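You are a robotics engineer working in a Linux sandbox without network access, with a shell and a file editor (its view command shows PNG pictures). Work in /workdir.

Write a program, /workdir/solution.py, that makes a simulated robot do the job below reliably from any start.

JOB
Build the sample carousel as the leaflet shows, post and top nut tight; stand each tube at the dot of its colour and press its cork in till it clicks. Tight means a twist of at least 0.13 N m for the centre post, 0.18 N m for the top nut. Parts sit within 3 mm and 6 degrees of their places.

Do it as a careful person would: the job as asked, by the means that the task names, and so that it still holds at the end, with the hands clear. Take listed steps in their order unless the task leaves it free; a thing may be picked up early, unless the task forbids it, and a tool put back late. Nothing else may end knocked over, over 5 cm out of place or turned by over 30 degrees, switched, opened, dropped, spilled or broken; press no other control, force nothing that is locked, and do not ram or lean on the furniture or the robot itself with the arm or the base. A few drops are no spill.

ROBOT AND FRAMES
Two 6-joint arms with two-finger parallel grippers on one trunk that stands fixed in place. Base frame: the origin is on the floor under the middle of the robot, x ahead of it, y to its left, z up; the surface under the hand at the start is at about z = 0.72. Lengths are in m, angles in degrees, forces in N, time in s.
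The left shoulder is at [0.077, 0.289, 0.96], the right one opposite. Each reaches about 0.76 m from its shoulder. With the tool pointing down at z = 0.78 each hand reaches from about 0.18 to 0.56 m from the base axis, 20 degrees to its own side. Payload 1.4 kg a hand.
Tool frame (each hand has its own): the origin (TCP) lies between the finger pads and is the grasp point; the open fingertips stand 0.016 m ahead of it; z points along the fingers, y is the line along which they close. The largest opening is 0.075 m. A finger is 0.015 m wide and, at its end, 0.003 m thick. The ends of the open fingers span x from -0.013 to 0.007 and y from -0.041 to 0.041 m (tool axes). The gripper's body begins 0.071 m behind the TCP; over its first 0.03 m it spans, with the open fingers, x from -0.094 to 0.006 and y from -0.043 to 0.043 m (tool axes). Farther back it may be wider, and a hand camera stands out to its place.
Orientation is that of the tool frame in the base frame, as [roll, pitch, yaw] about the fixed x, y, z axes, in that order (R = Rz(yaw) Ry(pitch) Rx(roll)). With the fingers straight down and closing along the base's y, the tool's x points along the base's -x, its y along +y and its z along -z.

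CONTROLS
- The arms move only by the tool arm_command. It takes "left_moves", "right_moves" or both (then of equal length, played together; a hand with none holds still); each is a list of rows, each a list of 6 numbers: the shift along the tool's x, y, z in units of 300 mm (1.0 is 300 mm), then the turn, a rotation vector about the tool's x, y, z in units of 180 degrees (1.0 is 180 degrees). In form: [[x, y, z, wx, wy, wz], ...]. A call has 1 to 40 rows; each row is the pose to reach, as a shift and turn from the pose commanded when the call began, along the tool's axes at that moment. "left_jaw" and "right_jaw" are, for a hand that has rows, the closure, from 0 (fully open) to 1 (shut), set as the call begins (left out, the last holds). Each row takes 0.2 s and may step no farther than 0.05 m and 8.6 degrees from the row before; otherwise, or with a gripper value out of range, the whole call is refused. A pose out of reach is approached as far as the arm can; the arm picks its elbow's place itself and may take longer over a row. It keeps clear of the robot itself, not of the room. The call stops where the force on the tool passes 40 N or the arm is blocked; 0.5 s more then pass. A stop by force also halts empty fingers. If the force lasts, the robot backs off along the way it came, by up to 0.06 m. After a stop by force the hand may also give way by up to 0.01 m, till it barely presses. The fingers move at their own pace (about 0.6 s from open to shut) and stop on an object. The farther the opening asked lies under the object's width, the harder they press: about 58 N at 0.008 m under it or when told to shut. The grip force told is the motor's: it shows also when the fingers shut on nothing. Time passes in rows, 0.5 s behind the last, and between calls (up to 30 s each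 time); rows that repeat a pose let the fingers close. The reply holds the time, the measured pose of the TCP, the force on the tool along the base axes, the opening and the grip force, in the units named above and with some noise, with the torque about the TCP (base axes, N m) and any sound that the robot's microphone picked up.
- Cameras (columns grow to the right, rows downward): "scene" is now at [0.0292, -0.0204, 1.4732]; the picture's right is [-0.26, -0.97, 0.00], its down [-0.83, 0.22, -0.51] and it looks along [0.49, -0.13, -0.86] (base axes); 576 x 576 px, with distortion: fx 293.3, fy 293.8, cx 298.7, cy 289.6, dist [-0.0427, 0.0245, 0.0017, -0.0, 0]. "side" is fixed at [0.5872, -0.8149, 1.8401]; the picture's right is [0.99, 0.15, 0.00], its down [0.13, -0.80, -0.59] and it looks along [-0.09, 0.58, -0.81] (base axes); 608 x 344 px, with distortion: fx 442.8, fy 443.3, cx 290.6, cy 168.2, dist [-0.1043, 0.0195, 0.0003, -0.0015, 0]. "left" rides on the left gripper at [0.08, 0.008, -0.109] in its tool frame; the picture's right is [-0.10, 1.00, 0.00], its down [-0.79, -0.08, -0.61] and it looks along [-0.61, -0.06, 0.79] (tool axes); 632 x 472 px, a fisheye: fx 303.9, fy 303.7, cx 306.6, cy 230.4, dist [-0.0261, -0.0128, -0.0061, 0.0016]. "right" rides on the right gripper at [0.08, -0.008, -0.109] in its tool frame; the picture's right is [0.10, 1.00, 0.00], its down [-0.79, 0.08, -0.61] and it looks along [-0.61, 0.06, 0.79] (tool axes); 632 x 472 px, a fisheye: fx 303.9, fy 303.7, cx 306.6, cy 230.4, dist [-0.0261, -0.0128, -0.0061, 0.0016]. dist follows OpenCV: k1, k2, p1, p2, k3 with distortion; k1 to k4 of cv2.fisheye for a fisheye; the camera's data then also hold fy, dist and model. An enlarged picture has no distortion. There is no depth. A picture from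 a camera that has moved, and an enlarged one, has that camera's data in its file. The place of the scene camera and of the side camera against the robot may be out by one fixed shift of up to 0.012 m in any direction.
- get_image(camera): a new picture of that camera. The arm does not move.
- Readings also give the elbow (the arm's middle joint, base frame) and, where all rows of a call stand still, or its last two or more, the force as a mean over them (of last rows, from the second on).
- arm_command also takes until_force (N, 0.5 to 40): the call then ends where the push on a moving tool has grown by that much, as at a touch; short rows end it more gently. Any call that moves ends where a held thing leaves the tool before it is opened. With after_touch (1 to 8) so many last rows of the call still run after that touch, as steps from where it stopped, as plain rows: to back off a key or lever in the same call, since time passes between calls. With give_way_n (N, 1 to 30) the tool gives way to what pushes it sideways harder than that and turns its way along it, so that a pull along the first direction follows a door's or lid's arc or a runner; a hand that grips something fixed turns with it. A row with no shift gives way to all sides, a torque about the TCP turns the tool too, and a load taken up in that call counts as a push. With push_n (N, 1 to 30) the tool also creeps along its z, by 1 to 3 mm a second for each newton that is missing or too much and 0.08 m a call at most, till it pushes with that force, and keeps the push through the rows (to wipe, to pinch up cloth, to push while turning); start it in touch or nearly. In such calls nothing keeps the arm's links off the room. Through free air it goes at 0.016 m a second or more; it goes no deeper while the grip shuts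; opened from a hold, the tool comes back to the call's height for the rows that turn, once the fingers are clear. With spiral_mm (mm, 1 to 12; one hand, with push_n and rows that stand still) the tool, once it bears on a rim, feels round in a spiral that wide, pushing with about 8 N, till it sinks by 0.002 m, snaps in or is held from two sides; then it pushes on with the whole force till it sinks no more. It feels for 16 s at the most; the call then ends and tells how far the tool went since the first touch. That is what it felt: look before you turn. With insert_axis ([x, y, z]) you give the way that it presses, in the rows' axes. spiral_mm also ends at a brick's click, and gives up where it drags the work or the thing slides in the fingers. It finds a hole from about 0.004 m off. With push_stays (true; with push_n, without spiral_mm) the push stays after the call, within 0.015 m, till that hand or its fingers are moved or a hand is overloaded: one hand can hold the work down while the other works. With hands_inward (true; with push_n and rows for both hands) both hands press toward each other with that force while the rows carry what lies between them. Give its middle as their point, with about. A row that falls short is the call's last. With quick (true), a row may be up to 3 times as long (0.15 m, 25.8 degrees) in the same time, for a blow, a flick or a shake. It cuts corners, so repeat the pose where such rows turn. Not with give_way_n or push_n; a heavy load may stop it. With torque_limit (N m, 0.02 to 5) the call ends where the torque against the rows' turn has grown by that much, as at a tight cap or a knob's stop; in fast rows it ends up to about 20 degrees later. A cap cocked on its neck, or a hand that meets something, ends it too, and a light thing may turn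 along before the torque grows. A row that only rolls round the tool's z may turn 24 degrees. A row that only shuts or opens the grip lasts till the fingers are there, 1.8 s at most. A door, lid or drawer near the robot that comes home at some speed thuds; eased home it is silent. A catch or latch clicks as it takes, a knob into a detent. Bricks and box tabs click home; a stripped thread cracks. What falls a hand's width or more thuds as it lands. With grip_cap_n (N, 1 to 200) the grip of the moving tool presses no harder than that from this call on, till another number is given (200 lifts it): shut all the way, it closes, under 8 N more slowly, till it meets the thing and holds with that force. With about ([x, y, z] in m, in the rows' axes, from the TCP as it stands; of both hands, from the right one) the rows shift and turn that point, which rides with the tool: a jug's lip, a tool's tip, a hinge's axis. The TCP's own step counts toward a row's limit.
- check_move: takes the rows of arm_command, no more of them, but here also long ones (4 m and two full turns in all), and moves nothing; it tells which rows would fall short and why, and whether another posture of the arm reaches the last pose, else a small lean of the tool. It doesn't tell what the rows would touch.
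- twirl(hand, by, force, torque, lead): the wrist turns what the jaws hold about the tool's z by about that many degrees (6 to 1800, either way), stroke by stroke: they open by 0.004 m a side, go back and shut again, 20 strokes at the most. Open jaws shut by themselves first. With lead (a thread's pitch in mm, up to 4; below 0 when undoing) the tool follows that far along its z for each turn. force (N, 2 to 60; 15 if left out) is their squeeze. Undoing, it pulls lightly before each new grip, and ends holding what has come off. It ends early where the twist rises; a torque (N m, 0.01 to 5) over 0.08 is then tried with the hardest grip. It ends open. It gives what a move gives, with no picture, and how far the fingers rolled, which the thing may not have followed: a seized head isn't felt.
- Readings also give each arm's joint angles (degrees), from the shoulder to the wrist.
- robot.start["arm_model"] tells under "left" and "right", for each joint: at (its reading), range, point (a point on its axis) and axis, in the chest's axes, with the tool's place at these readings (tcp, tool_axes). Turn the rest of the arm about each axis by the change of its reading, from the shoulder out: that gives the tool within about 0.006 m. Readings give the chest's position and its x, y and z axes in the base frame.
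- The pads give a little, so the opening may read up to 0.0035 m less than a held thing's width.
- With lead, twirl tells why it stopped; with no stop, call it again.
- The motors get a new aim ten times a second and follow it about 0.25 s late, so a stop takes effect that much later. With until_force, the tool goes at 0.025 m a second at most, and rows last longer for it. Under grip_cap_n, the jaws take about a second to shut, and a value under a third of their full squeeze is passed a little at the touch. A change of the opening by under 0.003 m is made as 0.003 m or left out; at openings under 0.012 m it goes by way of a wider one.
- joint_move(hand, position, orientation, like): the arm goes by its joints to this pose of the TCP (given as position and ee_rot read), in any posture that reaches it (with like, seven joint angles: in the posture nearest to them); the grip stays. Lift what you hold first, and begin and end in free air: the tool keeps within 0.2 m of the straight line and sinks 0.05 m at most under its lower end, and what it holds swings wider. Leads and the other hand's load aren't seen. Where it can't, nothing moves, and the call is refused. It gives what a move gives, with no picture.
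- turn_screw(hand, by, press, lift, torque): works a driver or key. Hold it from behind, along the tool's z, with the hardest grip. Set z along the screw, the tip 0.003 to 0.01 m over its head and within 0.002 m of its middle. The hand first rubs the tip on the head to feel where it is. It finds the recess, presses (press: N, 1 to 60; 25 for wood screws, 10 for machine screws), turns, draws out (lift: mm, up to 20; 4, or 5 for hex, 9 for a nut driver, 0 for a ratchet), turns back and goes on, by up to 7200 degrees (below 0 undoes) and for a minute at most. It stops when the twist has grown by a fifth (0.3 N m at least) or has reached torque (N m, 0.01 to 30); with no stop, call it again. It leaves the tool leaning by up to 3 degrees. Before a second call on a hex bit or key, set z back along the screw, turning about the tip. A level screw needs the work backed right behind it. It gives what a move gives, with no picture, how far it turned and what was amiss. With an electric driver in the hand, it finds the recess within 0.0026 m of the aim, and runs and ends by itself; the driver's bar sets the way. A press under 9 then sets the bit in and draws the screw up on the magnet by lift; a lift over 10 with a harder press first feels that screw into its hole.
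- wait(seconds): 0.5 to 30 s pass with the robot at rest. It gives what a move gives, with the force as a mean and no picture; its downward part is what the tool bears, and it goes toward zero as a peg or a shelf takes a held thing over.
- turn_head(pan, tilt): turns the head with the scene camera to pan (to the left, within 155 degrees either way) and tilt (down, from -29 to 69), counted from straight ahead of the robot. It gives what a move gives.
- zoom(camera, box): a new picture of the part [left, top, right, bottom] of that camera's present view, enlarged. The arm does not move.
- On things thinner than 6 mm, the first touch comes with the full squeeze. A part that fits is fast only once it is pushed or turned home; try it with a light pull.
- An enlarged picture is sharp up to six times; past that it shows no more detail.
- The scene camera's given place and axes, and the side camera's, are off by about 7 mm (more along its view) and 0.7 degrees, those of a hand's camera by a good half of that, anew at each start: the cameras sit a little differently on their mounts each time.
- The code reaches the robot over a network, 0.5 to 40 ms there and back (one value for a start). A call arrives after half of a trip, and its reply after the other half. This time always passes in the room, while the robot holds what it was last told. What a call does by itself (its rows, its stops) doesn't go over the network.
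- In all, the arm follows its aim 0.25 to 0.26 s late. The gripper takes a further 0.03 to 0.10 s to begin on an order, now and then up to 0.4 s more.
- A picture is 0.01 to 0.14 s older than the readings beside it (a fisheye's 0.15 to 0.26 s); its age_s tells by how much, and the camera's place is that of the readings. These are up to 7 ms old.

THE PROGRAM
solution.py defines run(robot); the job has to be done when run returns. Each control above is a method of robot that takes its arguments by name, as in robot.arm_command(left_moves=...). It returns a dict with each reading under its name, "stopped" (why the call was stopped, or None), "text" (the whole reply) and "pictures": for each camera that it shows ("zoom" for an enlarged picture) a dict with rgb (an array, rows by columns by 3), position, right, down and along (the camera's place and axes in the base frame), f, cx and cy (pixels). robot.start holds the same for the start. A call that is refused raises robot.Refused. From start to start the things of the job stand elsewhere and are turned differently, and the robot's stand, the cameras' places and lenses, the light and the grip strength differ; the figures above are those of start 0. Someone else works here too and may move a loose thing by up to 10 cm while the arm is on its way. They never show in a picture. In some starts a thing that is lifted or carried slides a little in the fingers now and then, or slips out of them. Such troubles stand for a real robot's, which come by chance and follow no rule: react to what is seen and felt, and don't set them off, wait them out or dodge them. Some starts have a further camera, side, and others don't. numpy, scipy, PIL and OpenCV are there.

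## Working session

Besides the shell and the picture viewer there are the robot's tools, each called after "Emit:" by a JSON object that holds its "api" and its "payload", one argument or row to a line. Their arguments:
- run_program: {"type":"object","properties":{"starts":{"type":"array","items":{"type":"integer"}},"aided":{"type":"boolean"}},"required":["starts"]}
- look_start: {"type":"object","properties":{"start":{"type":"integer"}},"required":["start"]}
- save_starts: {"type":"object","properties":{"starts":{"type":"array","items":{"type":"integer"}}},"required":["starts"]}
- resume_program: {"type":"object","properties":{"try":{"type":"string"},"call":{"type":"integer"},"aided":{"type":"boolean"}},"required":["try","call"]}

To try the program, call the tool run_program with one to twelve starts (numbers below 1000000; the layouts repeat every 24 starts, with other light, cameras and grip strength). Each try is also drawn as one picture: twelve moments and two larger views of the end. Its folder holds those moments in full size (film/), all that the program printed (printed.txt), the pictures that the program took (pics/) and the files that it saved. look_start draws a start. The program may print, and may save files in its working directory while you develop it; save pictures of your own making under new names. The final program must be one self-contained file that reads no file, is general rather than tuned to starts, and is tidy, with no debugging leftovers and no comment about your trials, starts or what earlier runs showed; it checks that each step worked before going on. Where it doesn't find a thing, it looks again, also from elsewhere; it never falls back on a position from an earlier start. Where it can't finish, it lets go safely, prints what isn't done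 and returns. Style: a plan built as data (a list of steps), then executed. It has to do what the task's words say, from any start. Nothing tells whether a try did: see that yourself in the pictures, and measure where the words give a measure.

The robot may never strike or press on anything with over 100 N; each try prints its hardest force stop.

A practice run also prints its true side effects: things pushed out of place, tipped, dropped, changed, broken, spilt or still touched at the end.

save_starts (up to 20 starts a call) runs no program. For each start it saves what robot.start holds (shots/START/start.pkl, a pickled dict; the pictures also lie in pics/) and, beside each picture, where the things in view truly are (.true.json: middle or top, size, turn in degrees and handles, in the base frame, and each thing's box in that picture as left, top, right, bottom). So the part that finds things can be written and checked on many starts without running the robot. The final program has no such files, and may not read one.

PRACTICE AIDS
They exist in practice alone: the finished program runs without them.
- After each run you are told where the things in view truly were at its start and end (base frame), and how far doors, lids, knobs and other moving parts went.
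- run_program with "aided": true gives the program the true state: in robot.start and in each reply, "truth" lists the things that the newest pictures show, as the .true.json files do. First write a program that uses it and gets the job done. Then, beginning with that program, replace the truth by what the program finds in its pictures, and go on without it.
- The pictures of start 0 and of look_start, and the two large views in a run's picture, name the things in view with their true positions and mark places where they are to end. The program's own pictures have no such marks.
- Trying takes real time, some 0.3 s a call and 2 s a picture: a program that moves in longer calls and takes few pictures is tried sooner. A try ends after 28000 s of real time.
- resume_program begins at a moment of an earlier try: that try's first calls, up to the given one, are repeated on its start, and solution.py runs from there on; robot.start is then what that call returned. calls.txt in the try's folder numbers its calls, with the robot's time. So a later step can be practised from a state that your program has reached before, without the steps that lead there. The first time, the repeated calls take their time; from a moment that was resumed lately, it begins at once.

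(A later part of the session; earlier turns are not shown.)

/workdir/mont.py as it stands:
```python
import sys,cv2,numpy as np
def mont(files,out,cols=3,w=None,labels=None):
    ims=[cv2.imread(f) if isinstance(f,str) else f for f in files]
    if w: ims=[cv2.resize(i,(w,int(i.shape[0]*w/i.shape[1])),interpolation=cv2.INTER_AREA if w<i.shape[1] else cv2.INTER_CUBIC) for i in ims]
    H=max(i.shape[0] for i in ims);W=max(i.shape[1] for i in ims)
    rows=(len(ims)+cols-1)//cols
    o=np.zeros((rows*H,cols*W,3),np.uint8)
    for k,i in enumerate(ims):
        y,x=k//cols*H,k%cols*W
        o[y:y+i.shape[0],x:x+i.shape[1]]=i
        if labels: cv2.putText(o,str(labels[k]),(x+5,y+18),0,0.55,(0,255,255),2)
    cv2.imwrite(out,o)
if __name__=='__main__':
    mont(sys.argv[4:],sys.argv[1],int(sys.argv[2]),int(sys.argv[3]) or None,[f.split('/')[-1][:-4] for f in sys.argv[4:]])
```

Emit:
{"api": "run_program", "payload": {
  "starts": [7],
  "aided": true
}}

```text
start 7: the program ran to its end; ended at 0 s after 6 calls; force stops 0; side effects: none; picture: runs/003_start7/film.png
truly, at the start (base frame, m): carousel base middle [0.425, -0.05, 0.736], turned -90.0 degrees; tube disc middle [0.403, -0.34, 0.729], turned -76.0 degrees; mint tube middle [0.463, 0.16, 0.771], turned -90.0 degrees; chamomile tube middle [0.323, 0.224, 0.767], turned 13.0 degrees; hibiscus tube middle [0.501, 0.203, 0.767], turned 157.0 degrees; lavender tube middle [0.381, 0.345, 0.767], turned 8.0 degrees; marigold tube middle [0.439, 0.363, 0.767], turned 145.0 degrees; cornflower tube middle [0.463, 0.11, 0.771], turned -90.0 degrees; rose tube middle [0.301, 0.058, 0.767], turned 109.0 degrees; centre post middle [0.425, -0.2, 0.731], turned -62.0 degrees; top nut middle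 [0.365, -0.211, 0.737], turned -73.0 degrees; cork middle [0.265, 0.128, 0.733], turned 24.0 degrees; cork middle [0.349, 0.075, 0.733], turned -1.0 degrees; cork middle [0.262, 0.003, 0.733], turned 111.0 degrees; cork middle [0.299, -0.05, 0.733], turned -84.0 degrees; cork middle [0.251, -0.138, 0.733], turned 15.0 degrees
truly, at the end (base frame, m): carousel base middle [0.425, -0.05, 0.736], turned -90.0 degrees; tube disc middle [0.403, -0.34, 0.729], turned -76.0 degrees; mint tube middle [0.463, 0.16, 0.771], turned -90.0 degrees; chamomile tube middle [0.323, 0.224, 0.767], turned 13.0 degrees; hibiscus tube middle [0.501, 0.203, 0.767], turned 157.0 degrees; lavender tube middle [0.381, 0.345, 0.767], turned 8.0 degrees; marigold tube middle [0.439, 0.363, 0.767], turned 145.0 degrees; cornflower tube middle [0.463, 0.11, 0.771], turned -90.0 degrees; rose tube middle [0.301, 0.058, 0.767], turned 109.0 degrees; centre post middle [0.425, -0.2, 0.731], turned -62.0 degrees; top nut middle [0.365, -0.211, 0.737], turned -73.0 degrees; cork middle [0.265, 0.128, 0.733], turned 24.0 degrees; cork middle [0.349, 0.075, 0.733], turned -1.0 degrees; cork middle [0.262, 0.003, 0.733], turned 111.0 degrees; cork middle [0.299, -0.05, 0.733], turned -84.0 degrees; cork middle [0.251, -0.138, 0.733], turned 15.0 degrees
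ntre': [0.265, 0.128, 0.733], 'size': [0.03, 0.03, 0.026], 'yaw': 24.0, 'tilt': 0, 'foot_top_z': [0.72, 0.746]}
{'name': 'cork', 'centre': [0.349, 0.075, 0.733], 'size': [0.03, 0.03, 0.026], 'yaw': -1.0, 'tilt': 0, 'foot_top_z': [0.72, 0.746]}
{'name': 'cork', 'centre': [0.262, 0.003, 0.733], 'size': [0.03, 0.03, 0.026], 'yaw': 111.0, 'tilt': 0, 'foot_top_z': [0.72, 0.746]}
{'name': 'cork', 'centre': [0.299, -0.05, 0.733], 'size': [0.03, 0.03, 0.026], 'yaw': -84.0, 'tilt': 0, 'foot_top_z': [0.72, 0.746]}
{'name': 'cork', 'centre': [0.251, -0.138, 0.733], 'size': [0.03, 0.03, 0.026], 'yaw': 15.0, 'tilt': 0, 'foot_top_z': [0.72, 0.746]}
['Refused', 'start']
{'position': array([ 0.1093, -0.0788,  1.7847]), 'right': array([-0.0758, -0.9971,  0.    ]), 'down': array([-0.9759,  0.0741, -0.2052]), 'along': array([ 0.2046, -0.0155, -0.9787]), 'f': 1073.5, 'cx': 118.4, 'cy': 662.5, 'age_s': 0.06, 'rgb': (576, 576, 3)}
2.18 times; it has an f, cx and cy of its own
{'position': array([ 0.1093, -0.0788,  1.7847]), 'right': array([-0.0758, -0.9971,  0.    ]), 'down': array([-0.9759,  0.0741, -0.2052]), 'along': array([ 0.2046, -0.0155, -0.9787]), 'f': 2141.4, 'cx': 194.0, 'cy': 1010.4, 'age_s': 0.08, 'rgb': (576, 576, 3)}
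4.36 times; it has an f, cx and cy of its own
{'position': array([ 0.1093, -0.0788,  1.7847]), 'right': array([-0.0758, -0.9971,  0.    ]), 'down': array([-0.9759,  0.0741, -0.2052]), 'along': array([ 0.2046, -0.0155, -0.9787]), 'f': 2125.0, 'cx': -308.3, 'cy': 1029.1, 'age_s': 0.1, 'rgb': (576, 576, 3)}
4.32 times; it has an f, cx and cy of its own
{'position': array([ 0.1093, -0.0788,  1.7847]), 'right': array([-0.0758, -0.9971,  0.    ]), 'down': array([-0.9759,  0.0741, -0.2052]), 'along': array([ 0.2046, -0.0155, -0.9787]), 'f': 2824.4, 'cx': 395.7, 'cy': 544.9, 'age_s': 0.054, 'rgb': (576, 576, 3)}
5.74 times; it has an f, cx and cy of its own
{'position': array([ 0.1093, -0.0788,  1.7847]), 'right': array([-0.0758, -0.9971,  0.    ]), 'down': array([-0.9759,  0.0741, -0.2052]), 'along': array([ 0.2046, -0.0155, -0.9787]), 'f': 2805.4, 'cx': 968.0, 'cy': 400.9, 'age_s': 0.074, 'rgb': (576, 576, 3)}
5.71 times; it has an f, cx and cy of its own
{'position': array([ 0.1093, -0.0788,  1.7847]), 'right': array([-0.0758, -0.9971,  0.    ]), 'down': array([-0.9759,  0.0741, -0.2052]), 'along': array([ 0.2046, -0.0155, -0.9787]), 'f': 2788.9, 'cx': 1193.9, 'cy': 514.9, 'age_s': 0.084, 'rgb': (576, 576, 3)}
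5.67 times; it has an f, cx and cy of its own
```

```bash
cd /workdir; ls -R runs/003_start7; cat runs/003_start7/calls.txt; python3 mont.py v/a.png 3 0 runs/003_start7/pics/*zoom*.png
```

```text
runs/003_start7:
calls.txt
film
film.png
pics
printed.txt
solution.py

runs/003_start7/film:
00_0s.png
01_0s.png
02_0s.png
03_0s.png
04_0s.png
05_0s.png
06_0s.png
07_0s.png
08_0s.png
09_0s.png
10_0s.png
11_0s.png

runs/003_start7/pics:
000_left.json
000_left.png
000_right.json
000_right.png
000_scene.json
000_scene.png
000_side.json
000_side.png
001_zoom.json
001_zoom.png
002_zoom.json
002_zoom.png
003_zoom.json
003_zoom.png
004_zoom.json
004_zoom.png
005_zoom.json
005_zoom.png
006_zoom.json
006_zoom.png
1 0.1 s zoom
2 0.1 s zoom
3 0.1 s zoom
4 0.1 s zoom
5 0.1 s zoom
6 0.1 s zoom
```

View /workdir/v/a.png

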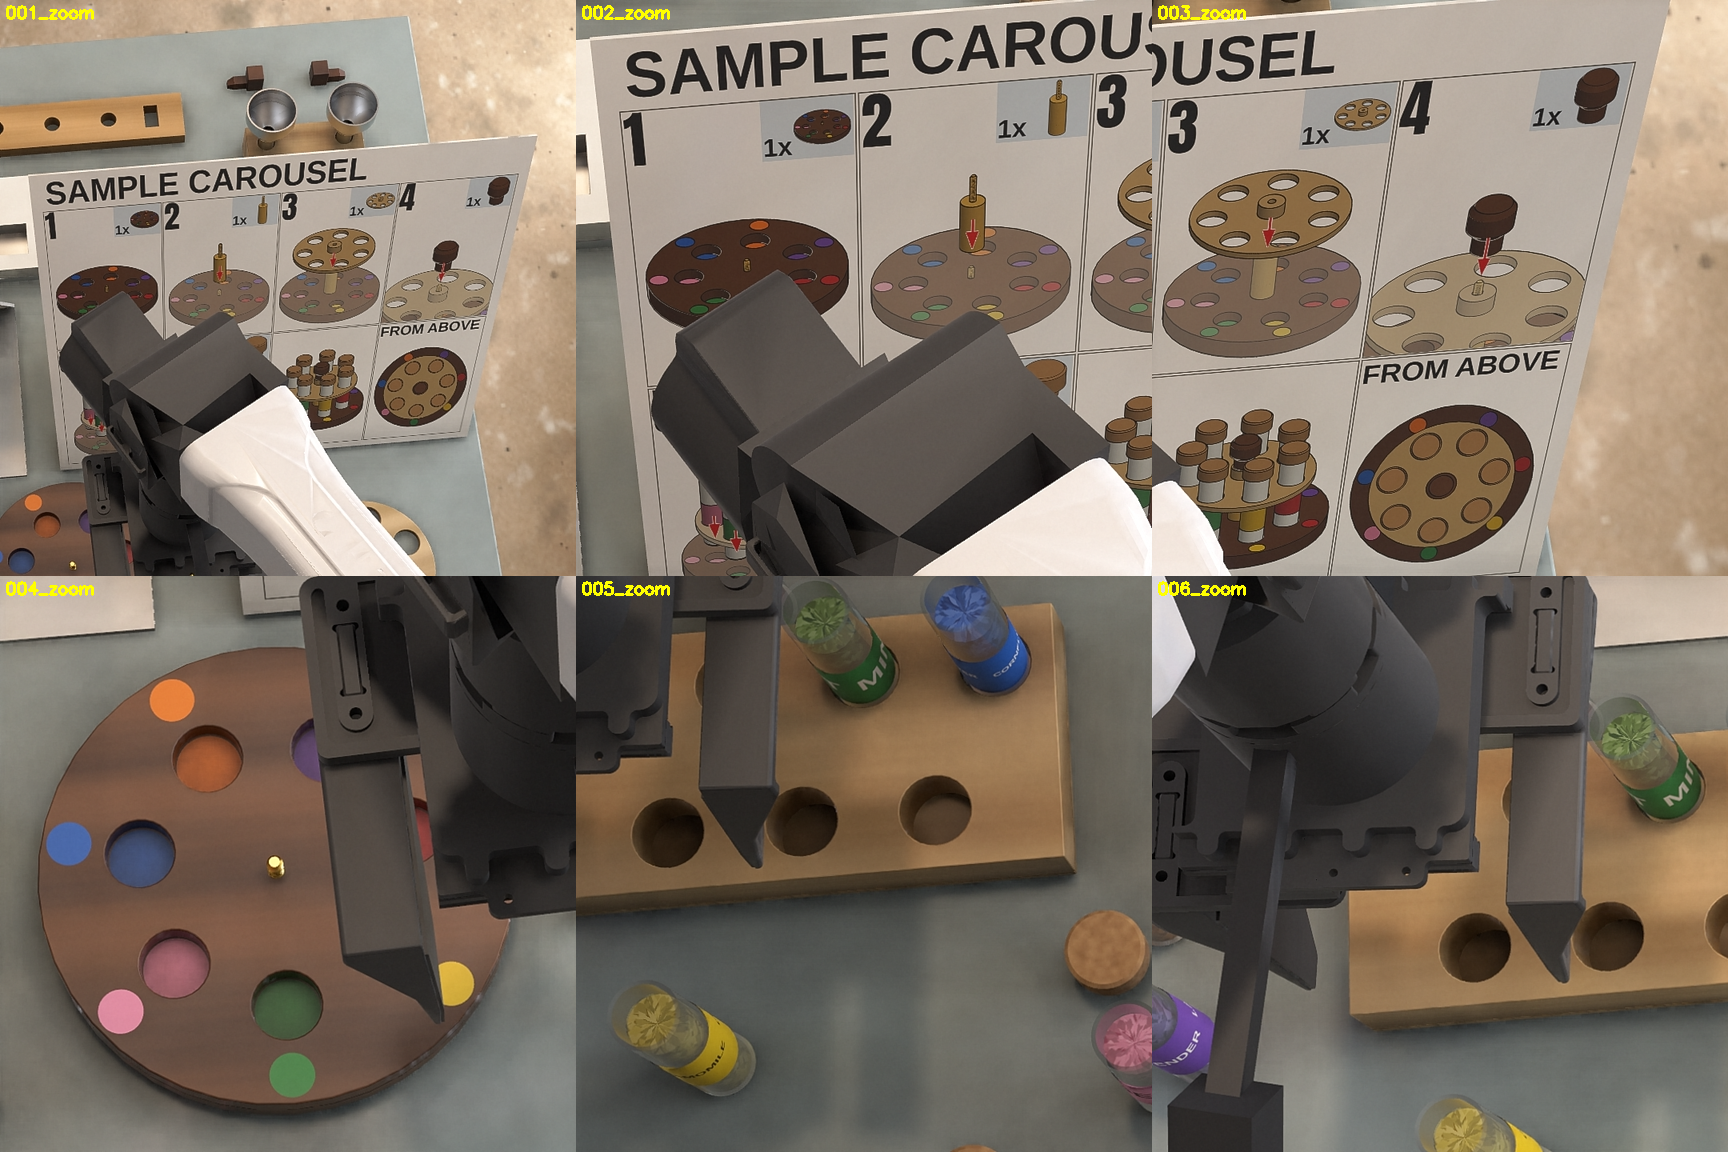

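Emit:
{"api": "look_start", "payload": {
  "start": 14
}}

```text
time_s: 0.0
left_position: [0.3424, 0.191, 0.9399]
left_ee_rot: [-179.6, -0.8, -180.0]
left_force: [-0.3, -0.2, -0.2]
left_torque: [0.03, 0.01, 0.02]
left_width: 0.0749
left_grasp_force: 0.0
left_joint angles: [18.1, 16.8, 0.0, 94.5, 69.3, 89.4, 18.1]
left_elbow: [0.1519, 0.27, 1.2131]
right_position: [0.2591, -0.0833, 1.0068]
right_ee_rot: [179.8, -0.1, -180.0]
right_force: [0.3, -0.2, 0.0]
right_torque: [0.0, 0.0, 0.0]
right_width: 0.0749
right_grasp_force: 0.1
right_joint angles: [41.6, 12.0, 0.0, 85.1, 82.8, 89.8, 41.6]
right_elbow: [0.116, -0.2498, 1.218]
chest position: [0.0001, -0.0, 0.9601]
chest axes: [[1.0, -0.0004, 0.0], [0.0004, 1.0, 0.0], [0.0, 0.0, 1.0]]
pictures: runs/004_start14/pics/000_scene.png, runs/004_start14/pics/000_right.png, runs/004_start14/pics/000_left.png, runs/004_start14/pics/000_side.png
```

View /workdir/runs/003_start7/film.png

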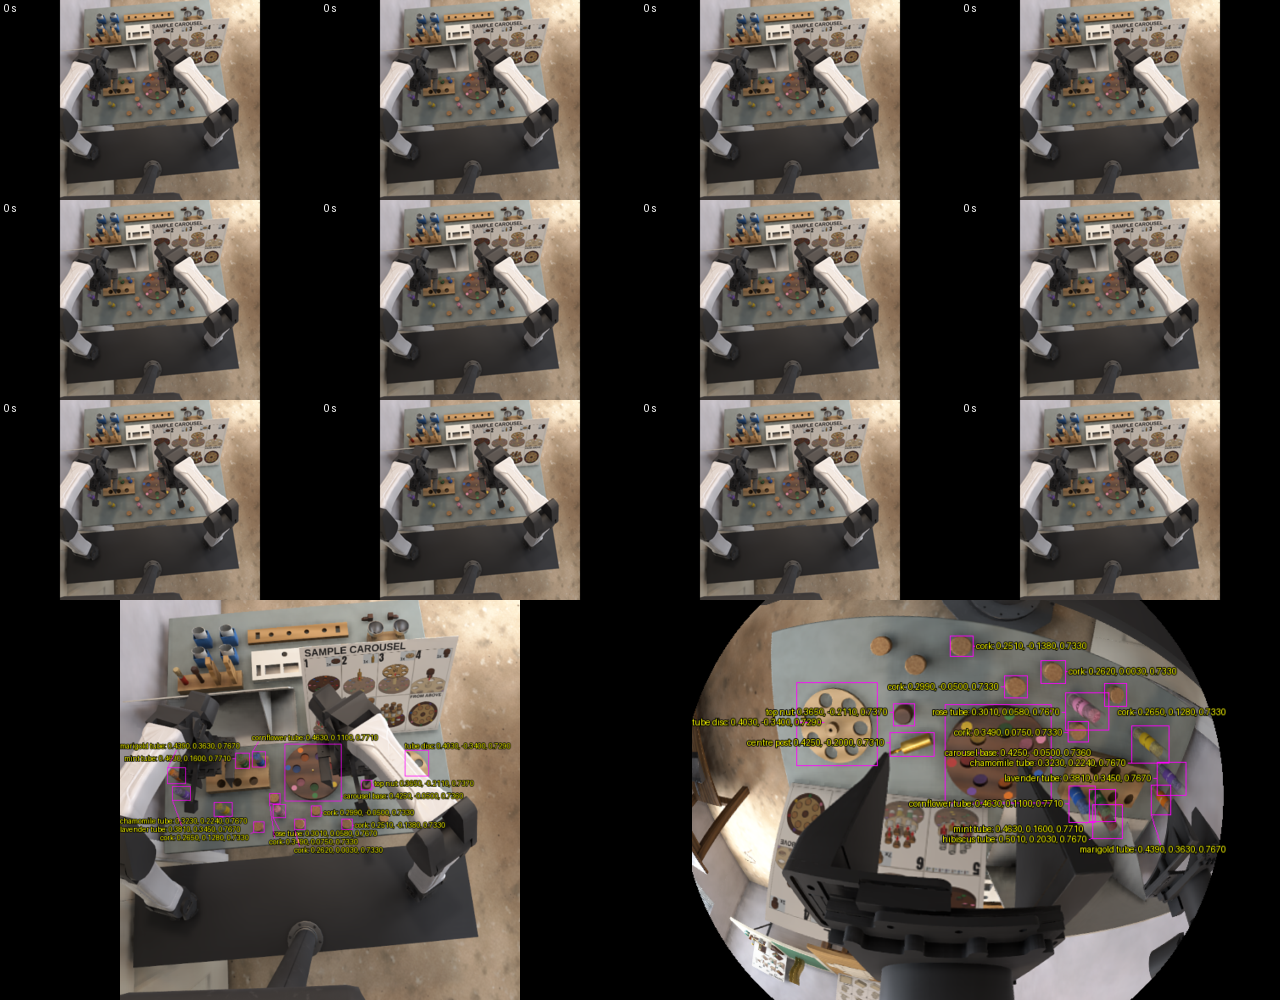

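```bash
cd /workdir; cat > kin0.py <<'E'
import numpy as np, pickle
from scipy.spatial.transform import Rotation as Rot
np.set_printoptions(precision=4,suppress=True,linewidth=160)
def fk(m,q):
    R=np.eye(3);p=np.zeros(3);pts=[];axs=[]
    for i in range(7):
        a=np.array(m['axis'][i]);o=np.array(m['point'][i])
        pts.append(R@o+p);axs.append(R@a)
        if not a.any(): continue
        a=a/np.linalg.norm(a)
        Ri=Rot.from_rotvec(a*np.radians(q[i]-m['at'][i])).as_matrix()
        p=p+R@(o-Ri@o);R=R@Ri
    return R@np.array(m['tcp'])+p,R@np.array(m['tool_axes']).T,np.array(pts),np.array(axs)
if __name__=='__main__':
  for s in (0,5):
    d=pickle.load(open(f'shots/{s}/start.pkl','rb'))
    for h in ('left','right'):
        m=d['arm_model'][h]
        p,R,pts,axs=fk(m,[0,0,0,90,0,90,0])
        print(h,p,'\n',R,'\n',np.c_[pts,axs])
        print(m['range'])
E
python3 kin0.py; python3 -c "
import pickle
for s in range(24):
    d=pickle.load(open(f'shots/{s}/start.pkl','rb'))
    print(s,[ (c,p['rgb'].shape[1::-1],p['f'],p.get('model'),p['cx'],p['cy']) for c,p in d['pictures'].items() if c!='right'], d['pictures']['side']['position'])
"
```

```text
left [0.5653 0.2999 0.28  ] 
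 [[-0.      0.0002  1.    ]
 [-0.0001  1.     -0.0002]
 [-1.     -0.0001 -0.    ]] 
 [[ 0.06    0.3    -0.0409  0.      0.     -1.    ]
 [ 0.08    0.2999  0.      0.0001  1.      0.    ]
 [ 0.08    0.2999  0.      0.      0.      0.    ]
 [ 0.08    0.2999  0.264   0.0001  1.     -0.    ]
 [ 0.325   0.3     0.324   0.0001  1.     -0.    ]
 [ 0.3989  0.3     0.3635 -0.      0.      1.    ]
 [ 0.4343  0.3     0.324  -1.      0.0002  0.    ]]
[[-148.0, 173.0], [-88.0, 118.0], [0.0, 0.0], [2.0, 175.0], [-88.0, 88.0], [2.0, 178.0], [-118.0, 118.0]]
right [ 0.5653 -0.2999  0.2799] 
 [[-0.0001 -0.      1.    ]
 [ 0.      1.      0.    ]
 [-1.      0.     -0.0002]] 
 [[ 0.06   -0.3    -0.0409  0.      0.      1.    ]
 [ 0.08   -0.2999  0.     -0.0001  1.      0.    ]
 [ 0.08   -0.2999  0.      0.      0.      0.    ]
 [ 0.08   -0.3     0.264  -0.0001  1.     -0.    ]
 [ 0.325  -0.2999  0.3239 -0.0001  1.     -0.    ]
 [ 0.399  -0.2999  0.3635 -0.0001 -0.     -1.    ]
 [ 0.4343 -0.2999  0.3239  1.      0.     -0.0002]]
[[-148.0, 173.0], [-88.0, 118.0], [0.0, 0.0], [2.0, 175.0], [-88.0, 88.0], [2.0, 178.0], [-118.0, 118.0]]
left [0.5654 0.3    0.28  ] 
 [[-0.0001 -0.      1.    ]
 [-0.      1.     -0.0001]
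 [-1.     -0.     -0.    ]] 
 [[ 0.06    0.3    -0.0409  0.      0.     -1.    ]
 [ 0.08    0.3     0.      0.0001  1.      0.    ]
 [ 0.08    0.3     0.      0.      0.      0.    ]
 [ 0.08    0.2999  0.264   0.0001  1.     -0.    ]
 [ 0.325   0.2999  0.324   0.0001  1.     -0.    ]
 [ 0.3991  0.2999  0.3635  0.     -0.      1.    ]
 [ 0.4344  0.3     0.324  -1.      0.0001  0.    ]]
[[-148.0, 173.0], [-88.0, 118.0], [0.0, 0.0], [2.0, 175.0], [-88.0, 88.0], [2.0, 178.0], [-118.0, 118.0]]
right [ 0.5654 -0.2999  0.2799] 
 [[-0.     -0.0001  1.    ]
 [-0.      1.      0.0001]
 [-1.     -0.     -0.    ]] 
 [[ 0.06   -0.3    -0.0409  0.      0.      1.    ]
 [ 0.08   -0.3     0.     -0.0001  0.9999  0.    ]
 [ 0.08   -0.3     0.      0.      0.      0.    ]
 [ 0.08   -0.3     0.264  -0.0001  0.9999  0.    ]
 [ 0.3251 -0.2999  0.324  -0.0001  0.9999  0.    ]
 [ 0.399  -0.3     0.3634  0.      0.     -0.9999]
 [ 0.4344 -0.3     0.3239  1.      0.0001 -0.    ]]
[[-148.0, 173.0], [-88.0, 118.0], [0.0, 0.0], [2.0, 175.0], [-88.0, 88.0], [2.0, 178.0], [-118.0, 118.0]]
0 [('scene', (576, 576), 293.3, 'radial', 298.7, 289.6), ('left', (632, 472), 303.9, 'fisheye', 306.6, 230.4), ('side', (608, 344), 442.8, 'radial', 290.6, 168.2)] [ 0.5872 -0.8149  1.8401]
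1 [('scene', (576, 576), 302.4, 'radial', 298.7, 289.6), ('left', (632, 472), 303.9, 'fisheye', 306.6, 230.4), ('side', (608, 344), 344.9, 'radial', 290.6, 168.2)] [ 0.5477 -0.3818  1.644 ]
2 [('scene', (576, 576), 750.4, 'radial', 298.7, 289.6), ('left', (632, 472), 303.9, 'fisheye', 306.6, 230.4), ('side', (608, 344), 434.1, 'radial', 290.6, 168.2)] [ 0.1903 -0.889   1.1024]
3 [('scene', (576, 576), 750.4, 'radial', 298.7, 289.6), ('left', (632, 472), 303.9, 'fisheye', 306.6, 230.4), ('side', (608, 344), 442.8, 'radial', 290.6, 168.2)] [-0.0924 -1.471   1.4455]
4 [('scene', (576, 576), 235.6, 'radial', 298.7, 289.6), ('left', (632, 472), 303.9, 'fisheye', 306.6, 230.4), ('side', (608, 344), 387.0, 'radial', 290.6, 168.2)] [ 0.8824 -0.0117  1.629 ]
5 [('scene', (576, 576), 703.8, 'radial', 298.7, 289.6), ('left', (632, 472), 303.9, 'fisheye', 306.6, 230.4), ('side', (608, 344), 442.8, 'radial', 290.6, 168.2)] [-1.383  -0.5274  2.1995]
6 [('scene', (576, 576), 750.4, 'radial', 298.7, 289.6), ('left', (632, 472), 303.9, 'fisheye', 306.6, 230.4), ('side', (608, 344), 392.3, 'radial', 290.6, 168.2)] [ 2.0000e-04 -7.5400e-01  1.3444e+00]
7 [('scene', (576, 576), 491.7, 'radial', 298.7, 289.6), ('left', (632, 472), 303.9, 'fisheye', 306.6, 230.4), ('side', (608, 344), 415.1, 'radial', 290.6, 168.2)] [-0.0779 -0.767   1.2546]
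8 [('scene', (576, 576), 318.3, 'radial', 298.7, 289.6), ('left', (632, 472), 303.9, 'fisheye', 306.6, 230.4), ('side', (608, 344), 430.2, 'radial', 290.6, 168.2)] [ 0.9552 -0.1197  1.5519]
9 [('scene', (576, 576), 750.4, 'radial', 298.7, 289.6), ('left', (632, 472), 303.9, 'fisheye', 306.6, 230.4), ('side', (608, 344), 442.8, 'radial', 290.6, 168.2)] [ 0.1018 -0.6762  1.1222]
10 [('scene', (576, 576), 486.9, 'radial', 298.7, 289.6), ('left', (632, 472), 303.9, 'fisheye', 306.6, 230.4), ('side', (608, 344), 442.8, 'radial', 290.6, 168.2)] [ 0.087  -1.0665  1.4916]
11 [('scene', (576, 576), 750.4, 'radial', 298.7, 289.6), ('left', (632, 472), 303.9, 'fisheye', 306.6, 230.4), ('side', (608, 344), 442.8, 'radial', 290.6, 168.2)] [-1.0361 -0.5249  1.715 ]
12 [('scene', (576, 576), 238.7, 'radial', 298.7, 289.6), ('left', (632, 472), 303.9, 'fisheye', 306.6, 230.4), ('side', (608, 344), 345.7, 'radial', 290.6, 168.2)] [ 0.4064 -0.5234  1.5779]
13 [('scene', (576, 576), 522.7, 'radial', 298.7, 289.6), ('left', (632, 472), 303.9, 'fisheye', 306.6, 230.4), ('side', (608, 344), 442.8, 'radial', 290.6, 168.2)] [-0.1012 -0.7022  1.2161]
14 [('scene', (576, 576), 745.1, 'radial', 298.7, 289.6), ('left', (632, 472), 303.9, 'fisheye', 306.6, 230.4), ('side', (608, 344), 442.8, 'radial', 290.6, 168.2)] [ 0.0999 -1.0509  1.5152]
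15 [('scene', (576, 576), 507.6, 'radial', 298.7, 289.6), ('left', (632, 472), 303.9, 'fisheye', 306.6, 230.4), ('side', (608, 344), 345.6, 'radial', 290.6, 168.2)] [ 0.265  -0.6954  1.4844]
16 [('scene', (576, 576), 254.9, 'radial', 298.7, 289.6), ('left', (632, 472), 303.9, 'fisheye', 306.6, 230.4), ('side', (608, 344), 442.8, 'radial', 290.6, 168.2)] [ 0.1509 -0.9145  1.5185]
17 [('scene', (576, 576), 672.2, 'radial', 298.7, 289.6), ('left', (632, 472), 303.9, 'fisheye', 306.6, 230.4), ('side', (608, 344), 442.8, 'radial', 290.6, 168.2)] [-1.2764 -0.6355  2.2266]
18 [('scene', (576, 576), 629.8, 'radial', 298.7, 289.6), ('left', (632, 472), 303.9, 'fisheye', 306.6, 230.4), ('side', (608, 344), 442.8, 'radial', 290.6, 168.2)] [ 0.2246 -1.4377  1.6983]
19 [('scene', (576, 576), 275.5, 'radial', 298.7, 289.6), ('left', (632, 472), 303.9, 'fisheye', 306.6, 230.4), ('side', (608, 344), 417.2, 'radial', 290.6, 168.2)] [-0.0733 -0.1782  1.6326]
20 [('scene', (576, 576), 553.9, 'radial', 298.7, 289.6), ('left', (632, 472), 303.9, 'fisheye', 306.6, 230.4), ('side', (608, 344), 442.8, 'radial', 290.6, 168.2)] [-0.1144 -1.3617  1.7443]
21 [('scene', (576, 576), 692.9, 'radial', 298.7, 289.6), ('left', (632, 472), 303.9, 'fisheye', 306.6, 230.4), ('side', (608, 344), 375.2, 'radial', 290.6, 168.2)] [ 0.2005 -0.6671  1.5278]
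22 [('scene', (576, 576), 745.2, 'radial', 298.7, 289.6), ('left', (632, 472), 303.9, 'fisheye', 306.6, 230.4), ('side', (608, 344), 442.8, 'radial', 290.6, 168.2)] [ 0.1363 -1.0856  1.5131]
23 [('scene', (576, 576), 588.3, 'radial', 298.7, 289.6), ('left', (632, 472), 303.9, 'fisheye', 306.6, 230.4), ('side', (608, 344), 442.8, 'radial', 290.6, 168.2)] [-0.6078 -0.5007  1.518 ]
```

```bash
cd /workdir
cat > solution.py <<'E'
import numpy as np, cv2, time, os, pickle
from scipy.spatial.transform import Rotation as Rot
def pose(r,h): return np.array(r[h+'_position']),Rot.from_euler('xyz',r[h+'_ee_rot'],degrees=True).as_matrix()
def run(robot):
    print(os.getcwd(), os.listdir('.'), os.path.exists('/workdir/kin0.py'))
    r=robot.start
    def show(r,h='right'):
        print(r['time_s'],r[h+'_position'],r[h+'_ee_rot'],r[h+'_force'],r[h+'_joint angles'],r['stopped'],list(r.get('pictures',{}).keys()))
    show(r)
    t=time.time()
    r=robot.arm_command(right_moves=[[0,0,0.05*(i+1)/0.3/2,0,0,0] for i in range(4)])
    print(time.time()-t); print(r['text']); print(r.keys()); show(r)
    t=time.time(); r=robot.wait(seconds=1); print(time.time()-t); show(r); print(r['text'])
    t=time.time(); r=robot.get_image(camera='right'); print(time.time()-t); print(r['text']); print(r.keys())
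    t=time.time(); r=robot.zoom(camera='right',box=[200,130,400,330]); print(time.time()-t); print(r['text']); print({k:(v if k!='rgb' else v.shape) for k,v in r['pictures']['zoom'].items()})
    r=robot.zoom(camera='right',box=[0,0,632,472]); print(r['text']); print({k:(v if k!='rgb' else v.shape) for k,v in r['pictures']['zoom'].items()})
    r=robot.check_move(right_moves=[[-1,0,0,0,0,0]]); print(r)
    for ax in range(3):
        for sg in (1,1,1,1,1,1,-1,-1,-1,-1,-1,-1):
            row=[0]*6; row[ax]=sg*0.002/0.3
            t=time.time()
            r=robot.arm_command(right_moves=[row]); print(ax,sg,round(time.time()-t,2),end=' '); show(r)
E
```

```text
(no output)
```

Emit:
{"api": "run_program", "payload": {
  "starts": [7]
}}

```text
start 7: the program ran to its end; ended at 28 s after 42 calls; force stops 0; side effects: none; picture: runs/005_start7/film.png
truly, at the start (base frame, m): carousel base middle [0.425, -0.05, 0.736], turned -90.0 degrees; tube disc middle [0.403, -0.34, 0.729], turned -76.0 degrees; mint tube middle [0.463, 0.16, 0.771], turned -90.0 degrees; chamomile tube middle [0.323, 0.224, 0.767], turned 13.0 degrees; hibiscus tube middle [0.501, 0.203, 0.767], turned 157.0 degrees; lavender tube middle [0.381, 0.345, 0.767], turned 8.0 degrees; marigold tube middle [0.439, 0.363, 0.767], turned 145.0 degrees; cornflower tube middle [0.463, 0.11, 0.771], turned -90.0 degrees; rose tube middle [0.301, 0.058, 0.767], turned 109.0 degrees; centre post middle [0.425, -0.2, 0.731], turned -62.0 degrees; top nut middle [0.365, -0.211, 0.737], turned -73.0 degrees; cork middle [0.265, 0.128, 0.733], turned 24.0 degrees; cork middle [0.349, 0.075, 0.733], turned -1.0 degrees; cork middle [0.262, 0.003, 0.733], turned 111.0 degrees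; cork middle [0.299, -0.05, 0.733], turned -84.0 degrees; cork middle [0.251, -0.138, 0.733], turned 15.0 degrees
truly, at the end (base frame, m): carousel base middle [0.425, -0.05, 0.736], turned -90.0 degrees; tube disc middle [0.403, -0.34, 0.729], turned -76.0 degrees; mint tube middle [0.463, 0.16, 0.771], turned -90.0 degrees; chamomile tube middle [0.323, 0.224, 0.767], turned 13.0 degrees; hibiscus tube middle [0.501, 0.203, 0.767], turned 157.0 degrees; lavender tube middle [0.381, 0.345, 0.767], turned 8.0 degrees; marigold tube middle [0.439, 0.363, 0.767], turned 145.0 degrees; cornflower tube middle [0.463, 0.11, 0.771], turned -90.0 degrees; rose tube middle [0.301, 0.058, 0.767], turned 109.0 degrees; centre post middle [0.425, -0.2, 0.731], turned -62.0 degrees; top nut middle [0.365, -0.211, 0.737], turned -73.0 degrees; cork middle [0.265, 0.128, 0.733], turned 24.0 degrees; cork middle [0.349, 0.075, 0.733], turned -1.0 degrees; cork middle [0.262, 0.003, 0.733], turned 111.0 degrees; cork middle [0.299, -0.05, 0.733], turned -84.0 degrees; cork middle [0.251, -0.138, 0.733], turned 15.0 degrees
 [31.4, 16.7, 0.0, 102.3, 60.8, 89.7, 31.4] None []
1 1 0.5 15.7 [0.3053, -0.1203, 0.9061] [179.7, -0.1, 180.0] [-2.1, -2.7, -1.3] [31.7, 16.9, 0.0, 102.1, 60.9, 89.7, 31.7] None []
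1 -1 0.61 16.4 [0.3065, -0.1216, 0.906] [179.6, 0.0, 179.7] [-0.7, 0.8, 2.2] [31.4, 16.9, 0.0, 102.1, 60.8, 89.7, 31.6] None []
1 -1 2.68 17.1 [0.3063, -0.122, 0.906] [179.7, 0.0, 179.9] [0.2, 0.8, 0.4] [31.3, 16.8, 0.0, 102.2, 60.8, 89.7, 31.4] None []
1 -1 0.67 17.8 [0.3065, -0.1247, 0.905] [179.8, -0.2, 179.9] [0.5, 1.7, 0.4] [31.0, 16.8, 0.0, 102.5, 60.7, 89.7, 31.1] None []
1 -1 0.67 18.5 [0.3057, -0.1263, 0.9043] [179.8, -0.3, 179.9] [0.9, 0.5, -0.6] [30.8, 16.6, 0.0, 102.9, 60.6, 89.7, 30.9] None []
1 -1 0.64 19.2 [0.306, -0.1289, 0.9046] [179.8, -0.3, 179.9] [0.8, 1.4, -0.7] [30.4, 16.4, 0.0, 103.2, 60.6, 89.7, 30.5] None []
1 -1 0.55 19.9 [0.3054, -0.1315, 0.9048] [179.9, -0.4, 179.9] [-0.6, -0.2, 0.1] [30.1, 16.1, 0.0, 103.5, 60.7, 89.7, 30.2] None []
2 1 0.64 20.6 [0.3063, -0.1309, 0.9038] [179.7, -0.1, 179.9] [1.1, 1.8, 0.4] [30.1, 16.1, 0.0, 103.7, 60.2, 89.7, 30.2] None []
2 1 0.67 21.3 [0.3055, -0.1313, 0.9021] [179.8, -0.1, 179.9] [0.4, 0.4, 1.0] [30.1, 16.1, 0.0, 104.1, 59.8, 89.7, 30.2] None []
2 1 0.58 22.1 [0.3055, -0.1315, 0.9002] [179.7, -0.1, 179.9] [0.5, 1.6, 0.8] [30.1, 16.1, 0.0, 104.5, 59.3, 89.7, 30.2] None []
2 1 2.02 22.8 [0.306, -0.1308, 0.8992] [179.6, 0.1, 179.9] [0.6, 1.0, 0.6] [30.1, 16.1, 0.0, 104.7, 58.9, 89.7, 30.2] None []
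2 1 0.61 23.5 [0.3058, -0.1311, 0.8979] [179.6, 0.1, 179.9] [0.3, 0.3, 0.2] [30.1, 16.1, 0.0, 105.0, 58.6, 89.7, 30.2] None []
2 1 0.62 24.2 [0.3059, -0.1311, 0.8956] [179.6, 0.1, 179.9] [-1.2, 0.0, 1.0] [30.1, 16.3, 0.0, 105.4, 58.1, 89.7, 30.2] None []
2 -1 0.59 24.9 [0.3055, -0.1314, 0.8959] [179.7, 0.0, 179.9] [-0.5, 0.0, 0.8] [30.1, 16.3, 0.0, 105.3, 58.2, 89.7, 30.2] None []
2 -1 0.64 25.6 [0.3048, -0.1319, 0.8974] [179.8, -0.2, 179.9] [-0.7, -0.4, 0.0] [30.1, 16.2, 0.0, 105.1, 58.8, 89.7, 30.2] None []
2 -1 0.62 26.3 [0.3046, -0.1319, 0.8987] [179.8, -0.3, 179.9] [-1.1, 0.0, -1.9] [30.1, 16.2, 0.0, 104.8, 59.2, 89.7, 30.2] None []
2 -1 0.6 27.0 [0.3046, -0.1319, 0.8992] [179.9, -0.3, 179.9] [0.5, 0.0, -1.2] [30.1, 16.2, 0.0, 104.6, 59.4, 89.7, 30.2] None []
2 -1 0.62 27.7 [0.3046, -0.1319, 0.9012] [179.9, -0.4, 179.9] [0.4, 0.8, -1.2] [30.1, 16.2, 0.0, 104.3, 59.8, 89.7, 30.2] None []
2 -1 1.88 28.4 [0.3055, -0.1319, 0.903] [179.9, -0.4, 179.9] [-0.2, -0.2, -0.6] [30.0, 16.1, 0.0, 103.8, 60.3, 89.7, 30.1] None []
```

View /workdir/runs/004_start14/pics/000_scene.png

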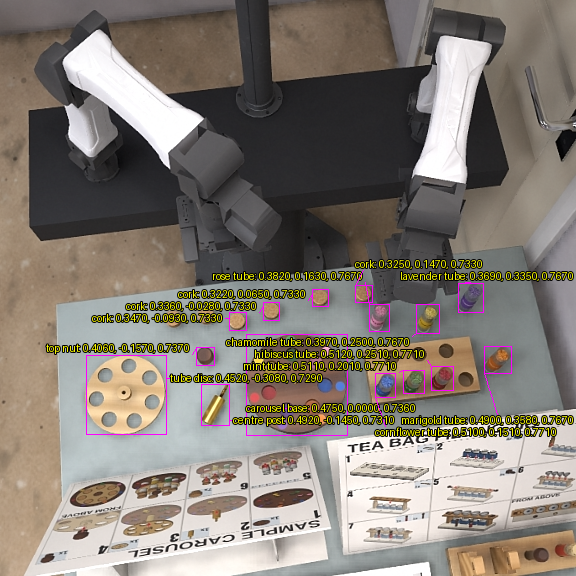

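```bash
cd /workdir; head -c 7000 runs/005_start7/printed.txt | cut -c1-900; ls runs/005_start7 runs/005_start7/pics
```

```text
/workdir/runs/005_start7 ['.link', 'solution.py', 'printed.txt', 'pics'] True
0.0 [0.3061, -0.1323, 1.0056] [179.7, -0.1, 179.9] [-0.2, 0.3, -0.1] [29.9, 14.1, 0.0, 82.8, 83.0, 89.7, 29.9] None ['scene', 'right', 'left', 'side']
1.0723254680633545
time_s: 1.4
left_position: [0.3495, 0.1866, 0.9401]
left_ee_rot: [179.9, 0.4, -179.9]
left_force: [-0.2, -0.3, 0.4]
left_torque: [0.02, 0.01, -0.01]
left_width: 0.0749
left_grasp_force: 0.0
left_joint angles: [18.9, 17.8, 0.0, 92.9, 68.9, 90.2, 18.9]
left_elbow: [0.1551, 0.2671, 1.2109]
right_position: [0.3069, -0.1312, 0.9071]
right_ee_rot: [179.6, 0.2, 179.9]
right_force: [-1.1, 0.5, 0.7]
right_torque: [0.02, 0.09, -0.03]
right_width: 0.0749
right_grasp_force: 0.1
right_joint angles: [30.0, 15.6, 0.0, 103.4, 60.6, 89.7, 30.1]
right_elbow: [0.139, -0.254, 1.2139]
right joints allow a turn about the tool's z of: [90.0, -160.0]
chest position: [0.0001, -0.0001, 0.9599]
chest axes: [[1.0, 0.0, 0.0], [0.0, 1.0, 0.0], [0.0, 0.0, 1.0]]
dict_keys(['stopped', 'text', 'time_s', 'left_position', 'left_ee_rot', 'left_force', 'left_torque', 'left_width', 'left_grasp_force', 'left_joint angles', 'left_elbow', 'right_position', 'right_ee_rot', 'right_force', 'right_torque', 'right_width', 'right_grasp_force', 'right_joint angles', 'right_elbow', "right joints allow a turn about the tool's z of", 'chest position', 'chest axes', 'pictures'])
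1.4 [0.3069, -0.1312, 0.9071] [179.6, 0.2, 179.9] [-1.1, 0.5, 0.7] [30.0, 15.6, 0.0, 103.4, 60.6, 89.7, 30.1] None []
0.9119646549224854
2.9 [0.3067, -0.1314, 0.9073] [179.6, 0.2, 179.9] [-0.1, 0.0, 0.2] [30.0, 15.6, 0.0, 103.4, 60.6, 89.7, 30.1] None []
time_s: 2.9
left_position: [0.3495, 0.1866, 0.9401]
left_ee_rot: [179.9, 0.4, -179.9]
left_force: [0.6, -0.7, 0.4]
left_mean force: [-0.12, 0.05, -0.15]
left_torque: [0.02, 0.02, 0.01]
left_width: 0.0749
left_grasp_force: 0.1
left_joint angles: [18.9, 17.8, 0.0, 92.9, 68.9, 90.2, 18.9]
left_elbow: [0.1551, 0.2671, 1.2109]
right_position: [0.3067, -0.1314, 0.9073]
right_ee_rot: [179.6, 0.2, 179.9]
right_force: [-0.1, 0.0, 0.2]
right_mean force: [0.03, 0.05, 0.64]
right_torque: [0.0, 0.01, -0.01]
right_width: 0.0749
right_grasp_force: 0.0
right_joint angles: [30.0, 15.6, 0.0, 103.4, 60.6, 89.7, 30.1]
right_elbow: [0.139, -0.254, 1.2139]
chest position: [0.0001, -0.0001, 0.9599]
chest axes: [[1.0, 0.0, 0.0], [0.0, 1.0, 0.0], [0.0, 0.0, 1.0]]
1.7404942512512207
taken
dict_keys(['stopped', 'text', 'taken', 'pictures'])
1.2520442008972168
2.89 times; it has an f, cx and cy of its own
{'position': array([ 0.2271, -0.1404,  1.0168]), 'right': array([-0.096 ,  0.9954,  0.0073]), 'down': array([0.7853, 0.0712, 0.6151]), 'along': array([ 0.6117,  0.0648, -0.7885]), 'f': 877.6, 'cx': 338.4, 'cy': 317.2, 'age_s': 0.247, 'rgb': (632, 632, 3)}
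0.49 times; it has an f, cx and cy of its own
{'position': array([ 0.2271, -0.1404,  1.0168]), 'right': array([-0.096 ,  0.9954,  0.0073]), 'down': array([0.7853, 0.0712, 0.6151]), 'along': array([ 0.6117,  0.0648, -0.7885]), 'f': 147.4, 'cx': 315.8, 'cy': 315.8, 'age_s': 0.244, 'rgb': (632, 632, 3)}
{'stopped': None, 'text': 'right hand would fall short: row 1 (row 1: joint 4 at its end (1 is at the shoulder); short by 0.122 m and 0.0 degrees; no clear posture reaches the last pose from here)', 'right hand would fall short': 'row 1 (row 1: joint 4 at its end (1 is at the shoulder); short by 0.122 m and 0.0 degrees; no clear posture reaches the last pose from here)', 'pictures': {}}
0 1 0.57 3.7 [0.3053, -0.1316, 0.9067] [179.7, 0.0, 179.9] [2.6, 1.6, 0.9] [30.0, 15.6, 0.0, 103.6, 60.6, 89.7, 30.1] None []
0 1 0.6 4.4 [0.3027, -0.1323, 0.9051] [179.9, -0.3, -180.0] [0.3, 0.5, 0.0] [30.2, 15.4, 0.0, 104.3, 60.5, 89.7, 30.2] None []
0 1 0.61 5.1 [0.3011, -0.132, 0.9055] [179.8, -0.3, -180.0] [0.9, 1.5, 0.1] [30.4, 15.1, 0.0, 104.5, 60.5, 89.7, 30.4] None []
0 1 1.1 5.8 [0.2989, -0.1321, 0.9051] [179.8, -0.2, -180.0] [0.9, 0.4, 0.9] [30.5, 14.8, 0.0, 105.2, 60.2, 89.7, 30.6] None []
0 1 0.41 6.5 [0.2965, -0.1318, 0.9053] [179.8, -0.3, -180.0] [1.8, 0.4, 0.0] [30.8, 14.4, 0.0, 105.5, 60.2, 89.7, 30.8] None []
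0 1 0.65 7.2 [0.2945, -0.1324, 0.9056] [179.8, -0.2, -180.0] [1.4, 0.1, 0.1] [30.9, 13.8, 0.0, 106.2, 60.0, 89.7, 30.9] None []
0 -1 0.59 7.9 [0.2949, -0.1325, 0.9054] [179.8, -0.2, -180.0] [-0.8, -0.5, 0.1] [30.8, 13.8, 0.0, 106.2, 60.0, 89.7, 30.9] None []
0 -1 0.62 8.6 [0.2977, -0.1319, 0.906] [179.7, 0.0, 179.9] [-2.1, -1.4, -0.2] [30.7, 14.2, 0.0, 105.6, 60.0, 89.7, 30.8] None []
0 -1 0.57 9.3 [0.2989, -0.1315, 0.9063] [179.7, 0.0, 179.9] [-0.5, -0.4, 0.1] [30.6, 14.4, 0.0, 105.2, 60.1, 89.7, 30.7] None []
0 -1 0.62 10.0 [0.3016, -0.1316, 0.9065] [179.7, 0.0, 179.9] [-1.3, 0.2, -1.0] [30.3, 14.9, 0.0, 104.6, 60.3, 89.7, 30.4] None []
0 -1 0.41 10.7 [0.3034, -0.1315, 0.9064] [179.7, 0.0, 179.9] [-3.6, -0.8, -1.3] [30.2, 15.2, 0.0, 104.2, 60.5, 89.7, 30.3] None []
0 -1 1.09 11.4 [0.3054, -0.1315, 0.9058] [179.7, 0.0, 179.9] [-1.3, -0.9, -0.2] [30.1, 15.7, 0.0, 103.8, 60.4, 89.7, 30.2] None []
1 1 0.44 12.2 [0.3059, -0.1301, 0.9062] [179.6, 0.1, -180.0] [-1.5, -0.1, 0.1] [30.2, 15.8, 0.0, 103.5, 60.5, 89.7, 30.2] None []
1 1 0.62 12.9 [0.3059, -0.1291, 0.9067] [179.6, 0.1, -180.0] [-0.9, -1.5, -0.3] [30.4, 15.9, 0.0, 103.3, 60.6, 89.7, 30.4] None []
1 1 0.46 13.6 [0.306, -0.1274, 0.9067] [179.7, 0.0, 180.0] [-0.6, 0.0, 0.1] [30.6, 16.1, 0.0, 103.0, 60.7, 89.7, 30.7] None []
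1 1 0.48 14.3 [0.3061, -0.1252, 0.9065] [179.7, 0.0, 180.0] [-1.1, -1.3, 0.2] [30.9, 16.4, 0.0, 102.6, 60.8, 89.7, 31.0] None []
1 1 0.5 15.0 [0.306, -0.1221, 0.9062] [179.7, 0.0, 180.0] [-1.2, -1.7, -1.0] [31.4, 16.7, 0.0, 102.3, 60.8, 89.7, 31.4] None []
1 1 0.5 15.7 [0.3053, -0.1203, 0.9061] [179.7, -0.1, 180.0] [-2.1, -2.7, -1.3] [31.7, 16.9, 0.0, 102.1, 60.9, 89.7, 31.7] None []
1 -1 0.61 16.4 [0.3065, -0.1216, 0.906] [179.6, 0.0, 179.7] [-0.7, 0.8, 2.2] [31.4, 16.9, 0.0, 102.1, 60.8, 89.7, 31.6] None []
1 -1 2.68 17.1 [0.3063, -0.122, 0.906] [179.7, 0.0, 179.9] [0.2, 0.8, 0.4] [31.3, 16.8, 0.0, 102.2, 60.8, 89.7, 31.4] None []
1 -1 0.67 17.8 [0.3065, -0.1247, 0.905] [179.8, -0.2, 179.9] [0.5, 1.7, 0.4] [31.0, 16.8, 0.0, 102.5, 60.7, 89.7, 31.1] None []
1 -1 0.67 18.5 [0.3057, -0.1263, 0.9043] [179.8, -0.3, 179.9] [0.9, 0.5, -0.6] [30.8, 16.6, 0.0, 102.9, 60.6, 89.7, 30.9] None []
1 -1 0.64 19.2 [0.306, -0.1289, 0.9046] [179.8, -0.3, 179.9] [0.8, 1.4, -0.7] [30.4, 16.4, 0.0, 103.2, 60.6, 89.7, 30.5] None []
1 -1 0.55 19.9 [0.3054, -0.1315, 0.9048] [179.9, -0.4, 179.9] [-0.6, -0.2, 0.1] [30.1, 16.1, 0.0, 103.5, 60.7, 89.7, 30.2] None []
2 1 0.64 20.6 [0.3063, -0.1309, 0.9038] [179.7, -0.1, 179.9] [1.1, 1.8, 0.4] [30.1, 16.1, 0.0, 103.7, 60.2, 89.7, 30.2] None []
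2 1 0.67 21.3 [0.3055, -0.1313, 0.9021] [179.8, -0.1, 179.9] [0.4, 0.4, 1.0] [30.1, 16.1, 0.0, 104.1, 59.8, 89.7, 30.2] None []
2 1 0.58 22.1 [0.3055, -0.1315, 0.9002] [179.7, -0.1, 179.9] [0.5, 1.6, 0.8] [30.1, 16.1, 0.0, 104.5, 59.3, 89.7, 30.2] None []
2 1 2.02 22.8 [0.306, -0.1308, 0.8992]
runs/005_start7:
calls.txt
film
film.png
pics
printed.txt
solution.py

runs/005_start7/pics:
000_left.json
000_left.png
000_right.json
000_right.png
000_scene.json
000_scene.png
000_side.json
000_side.png
003_right.json
003_right.png
004_zoom.json
004_zoom.png
005_zoom.json
005_zoom.png
```

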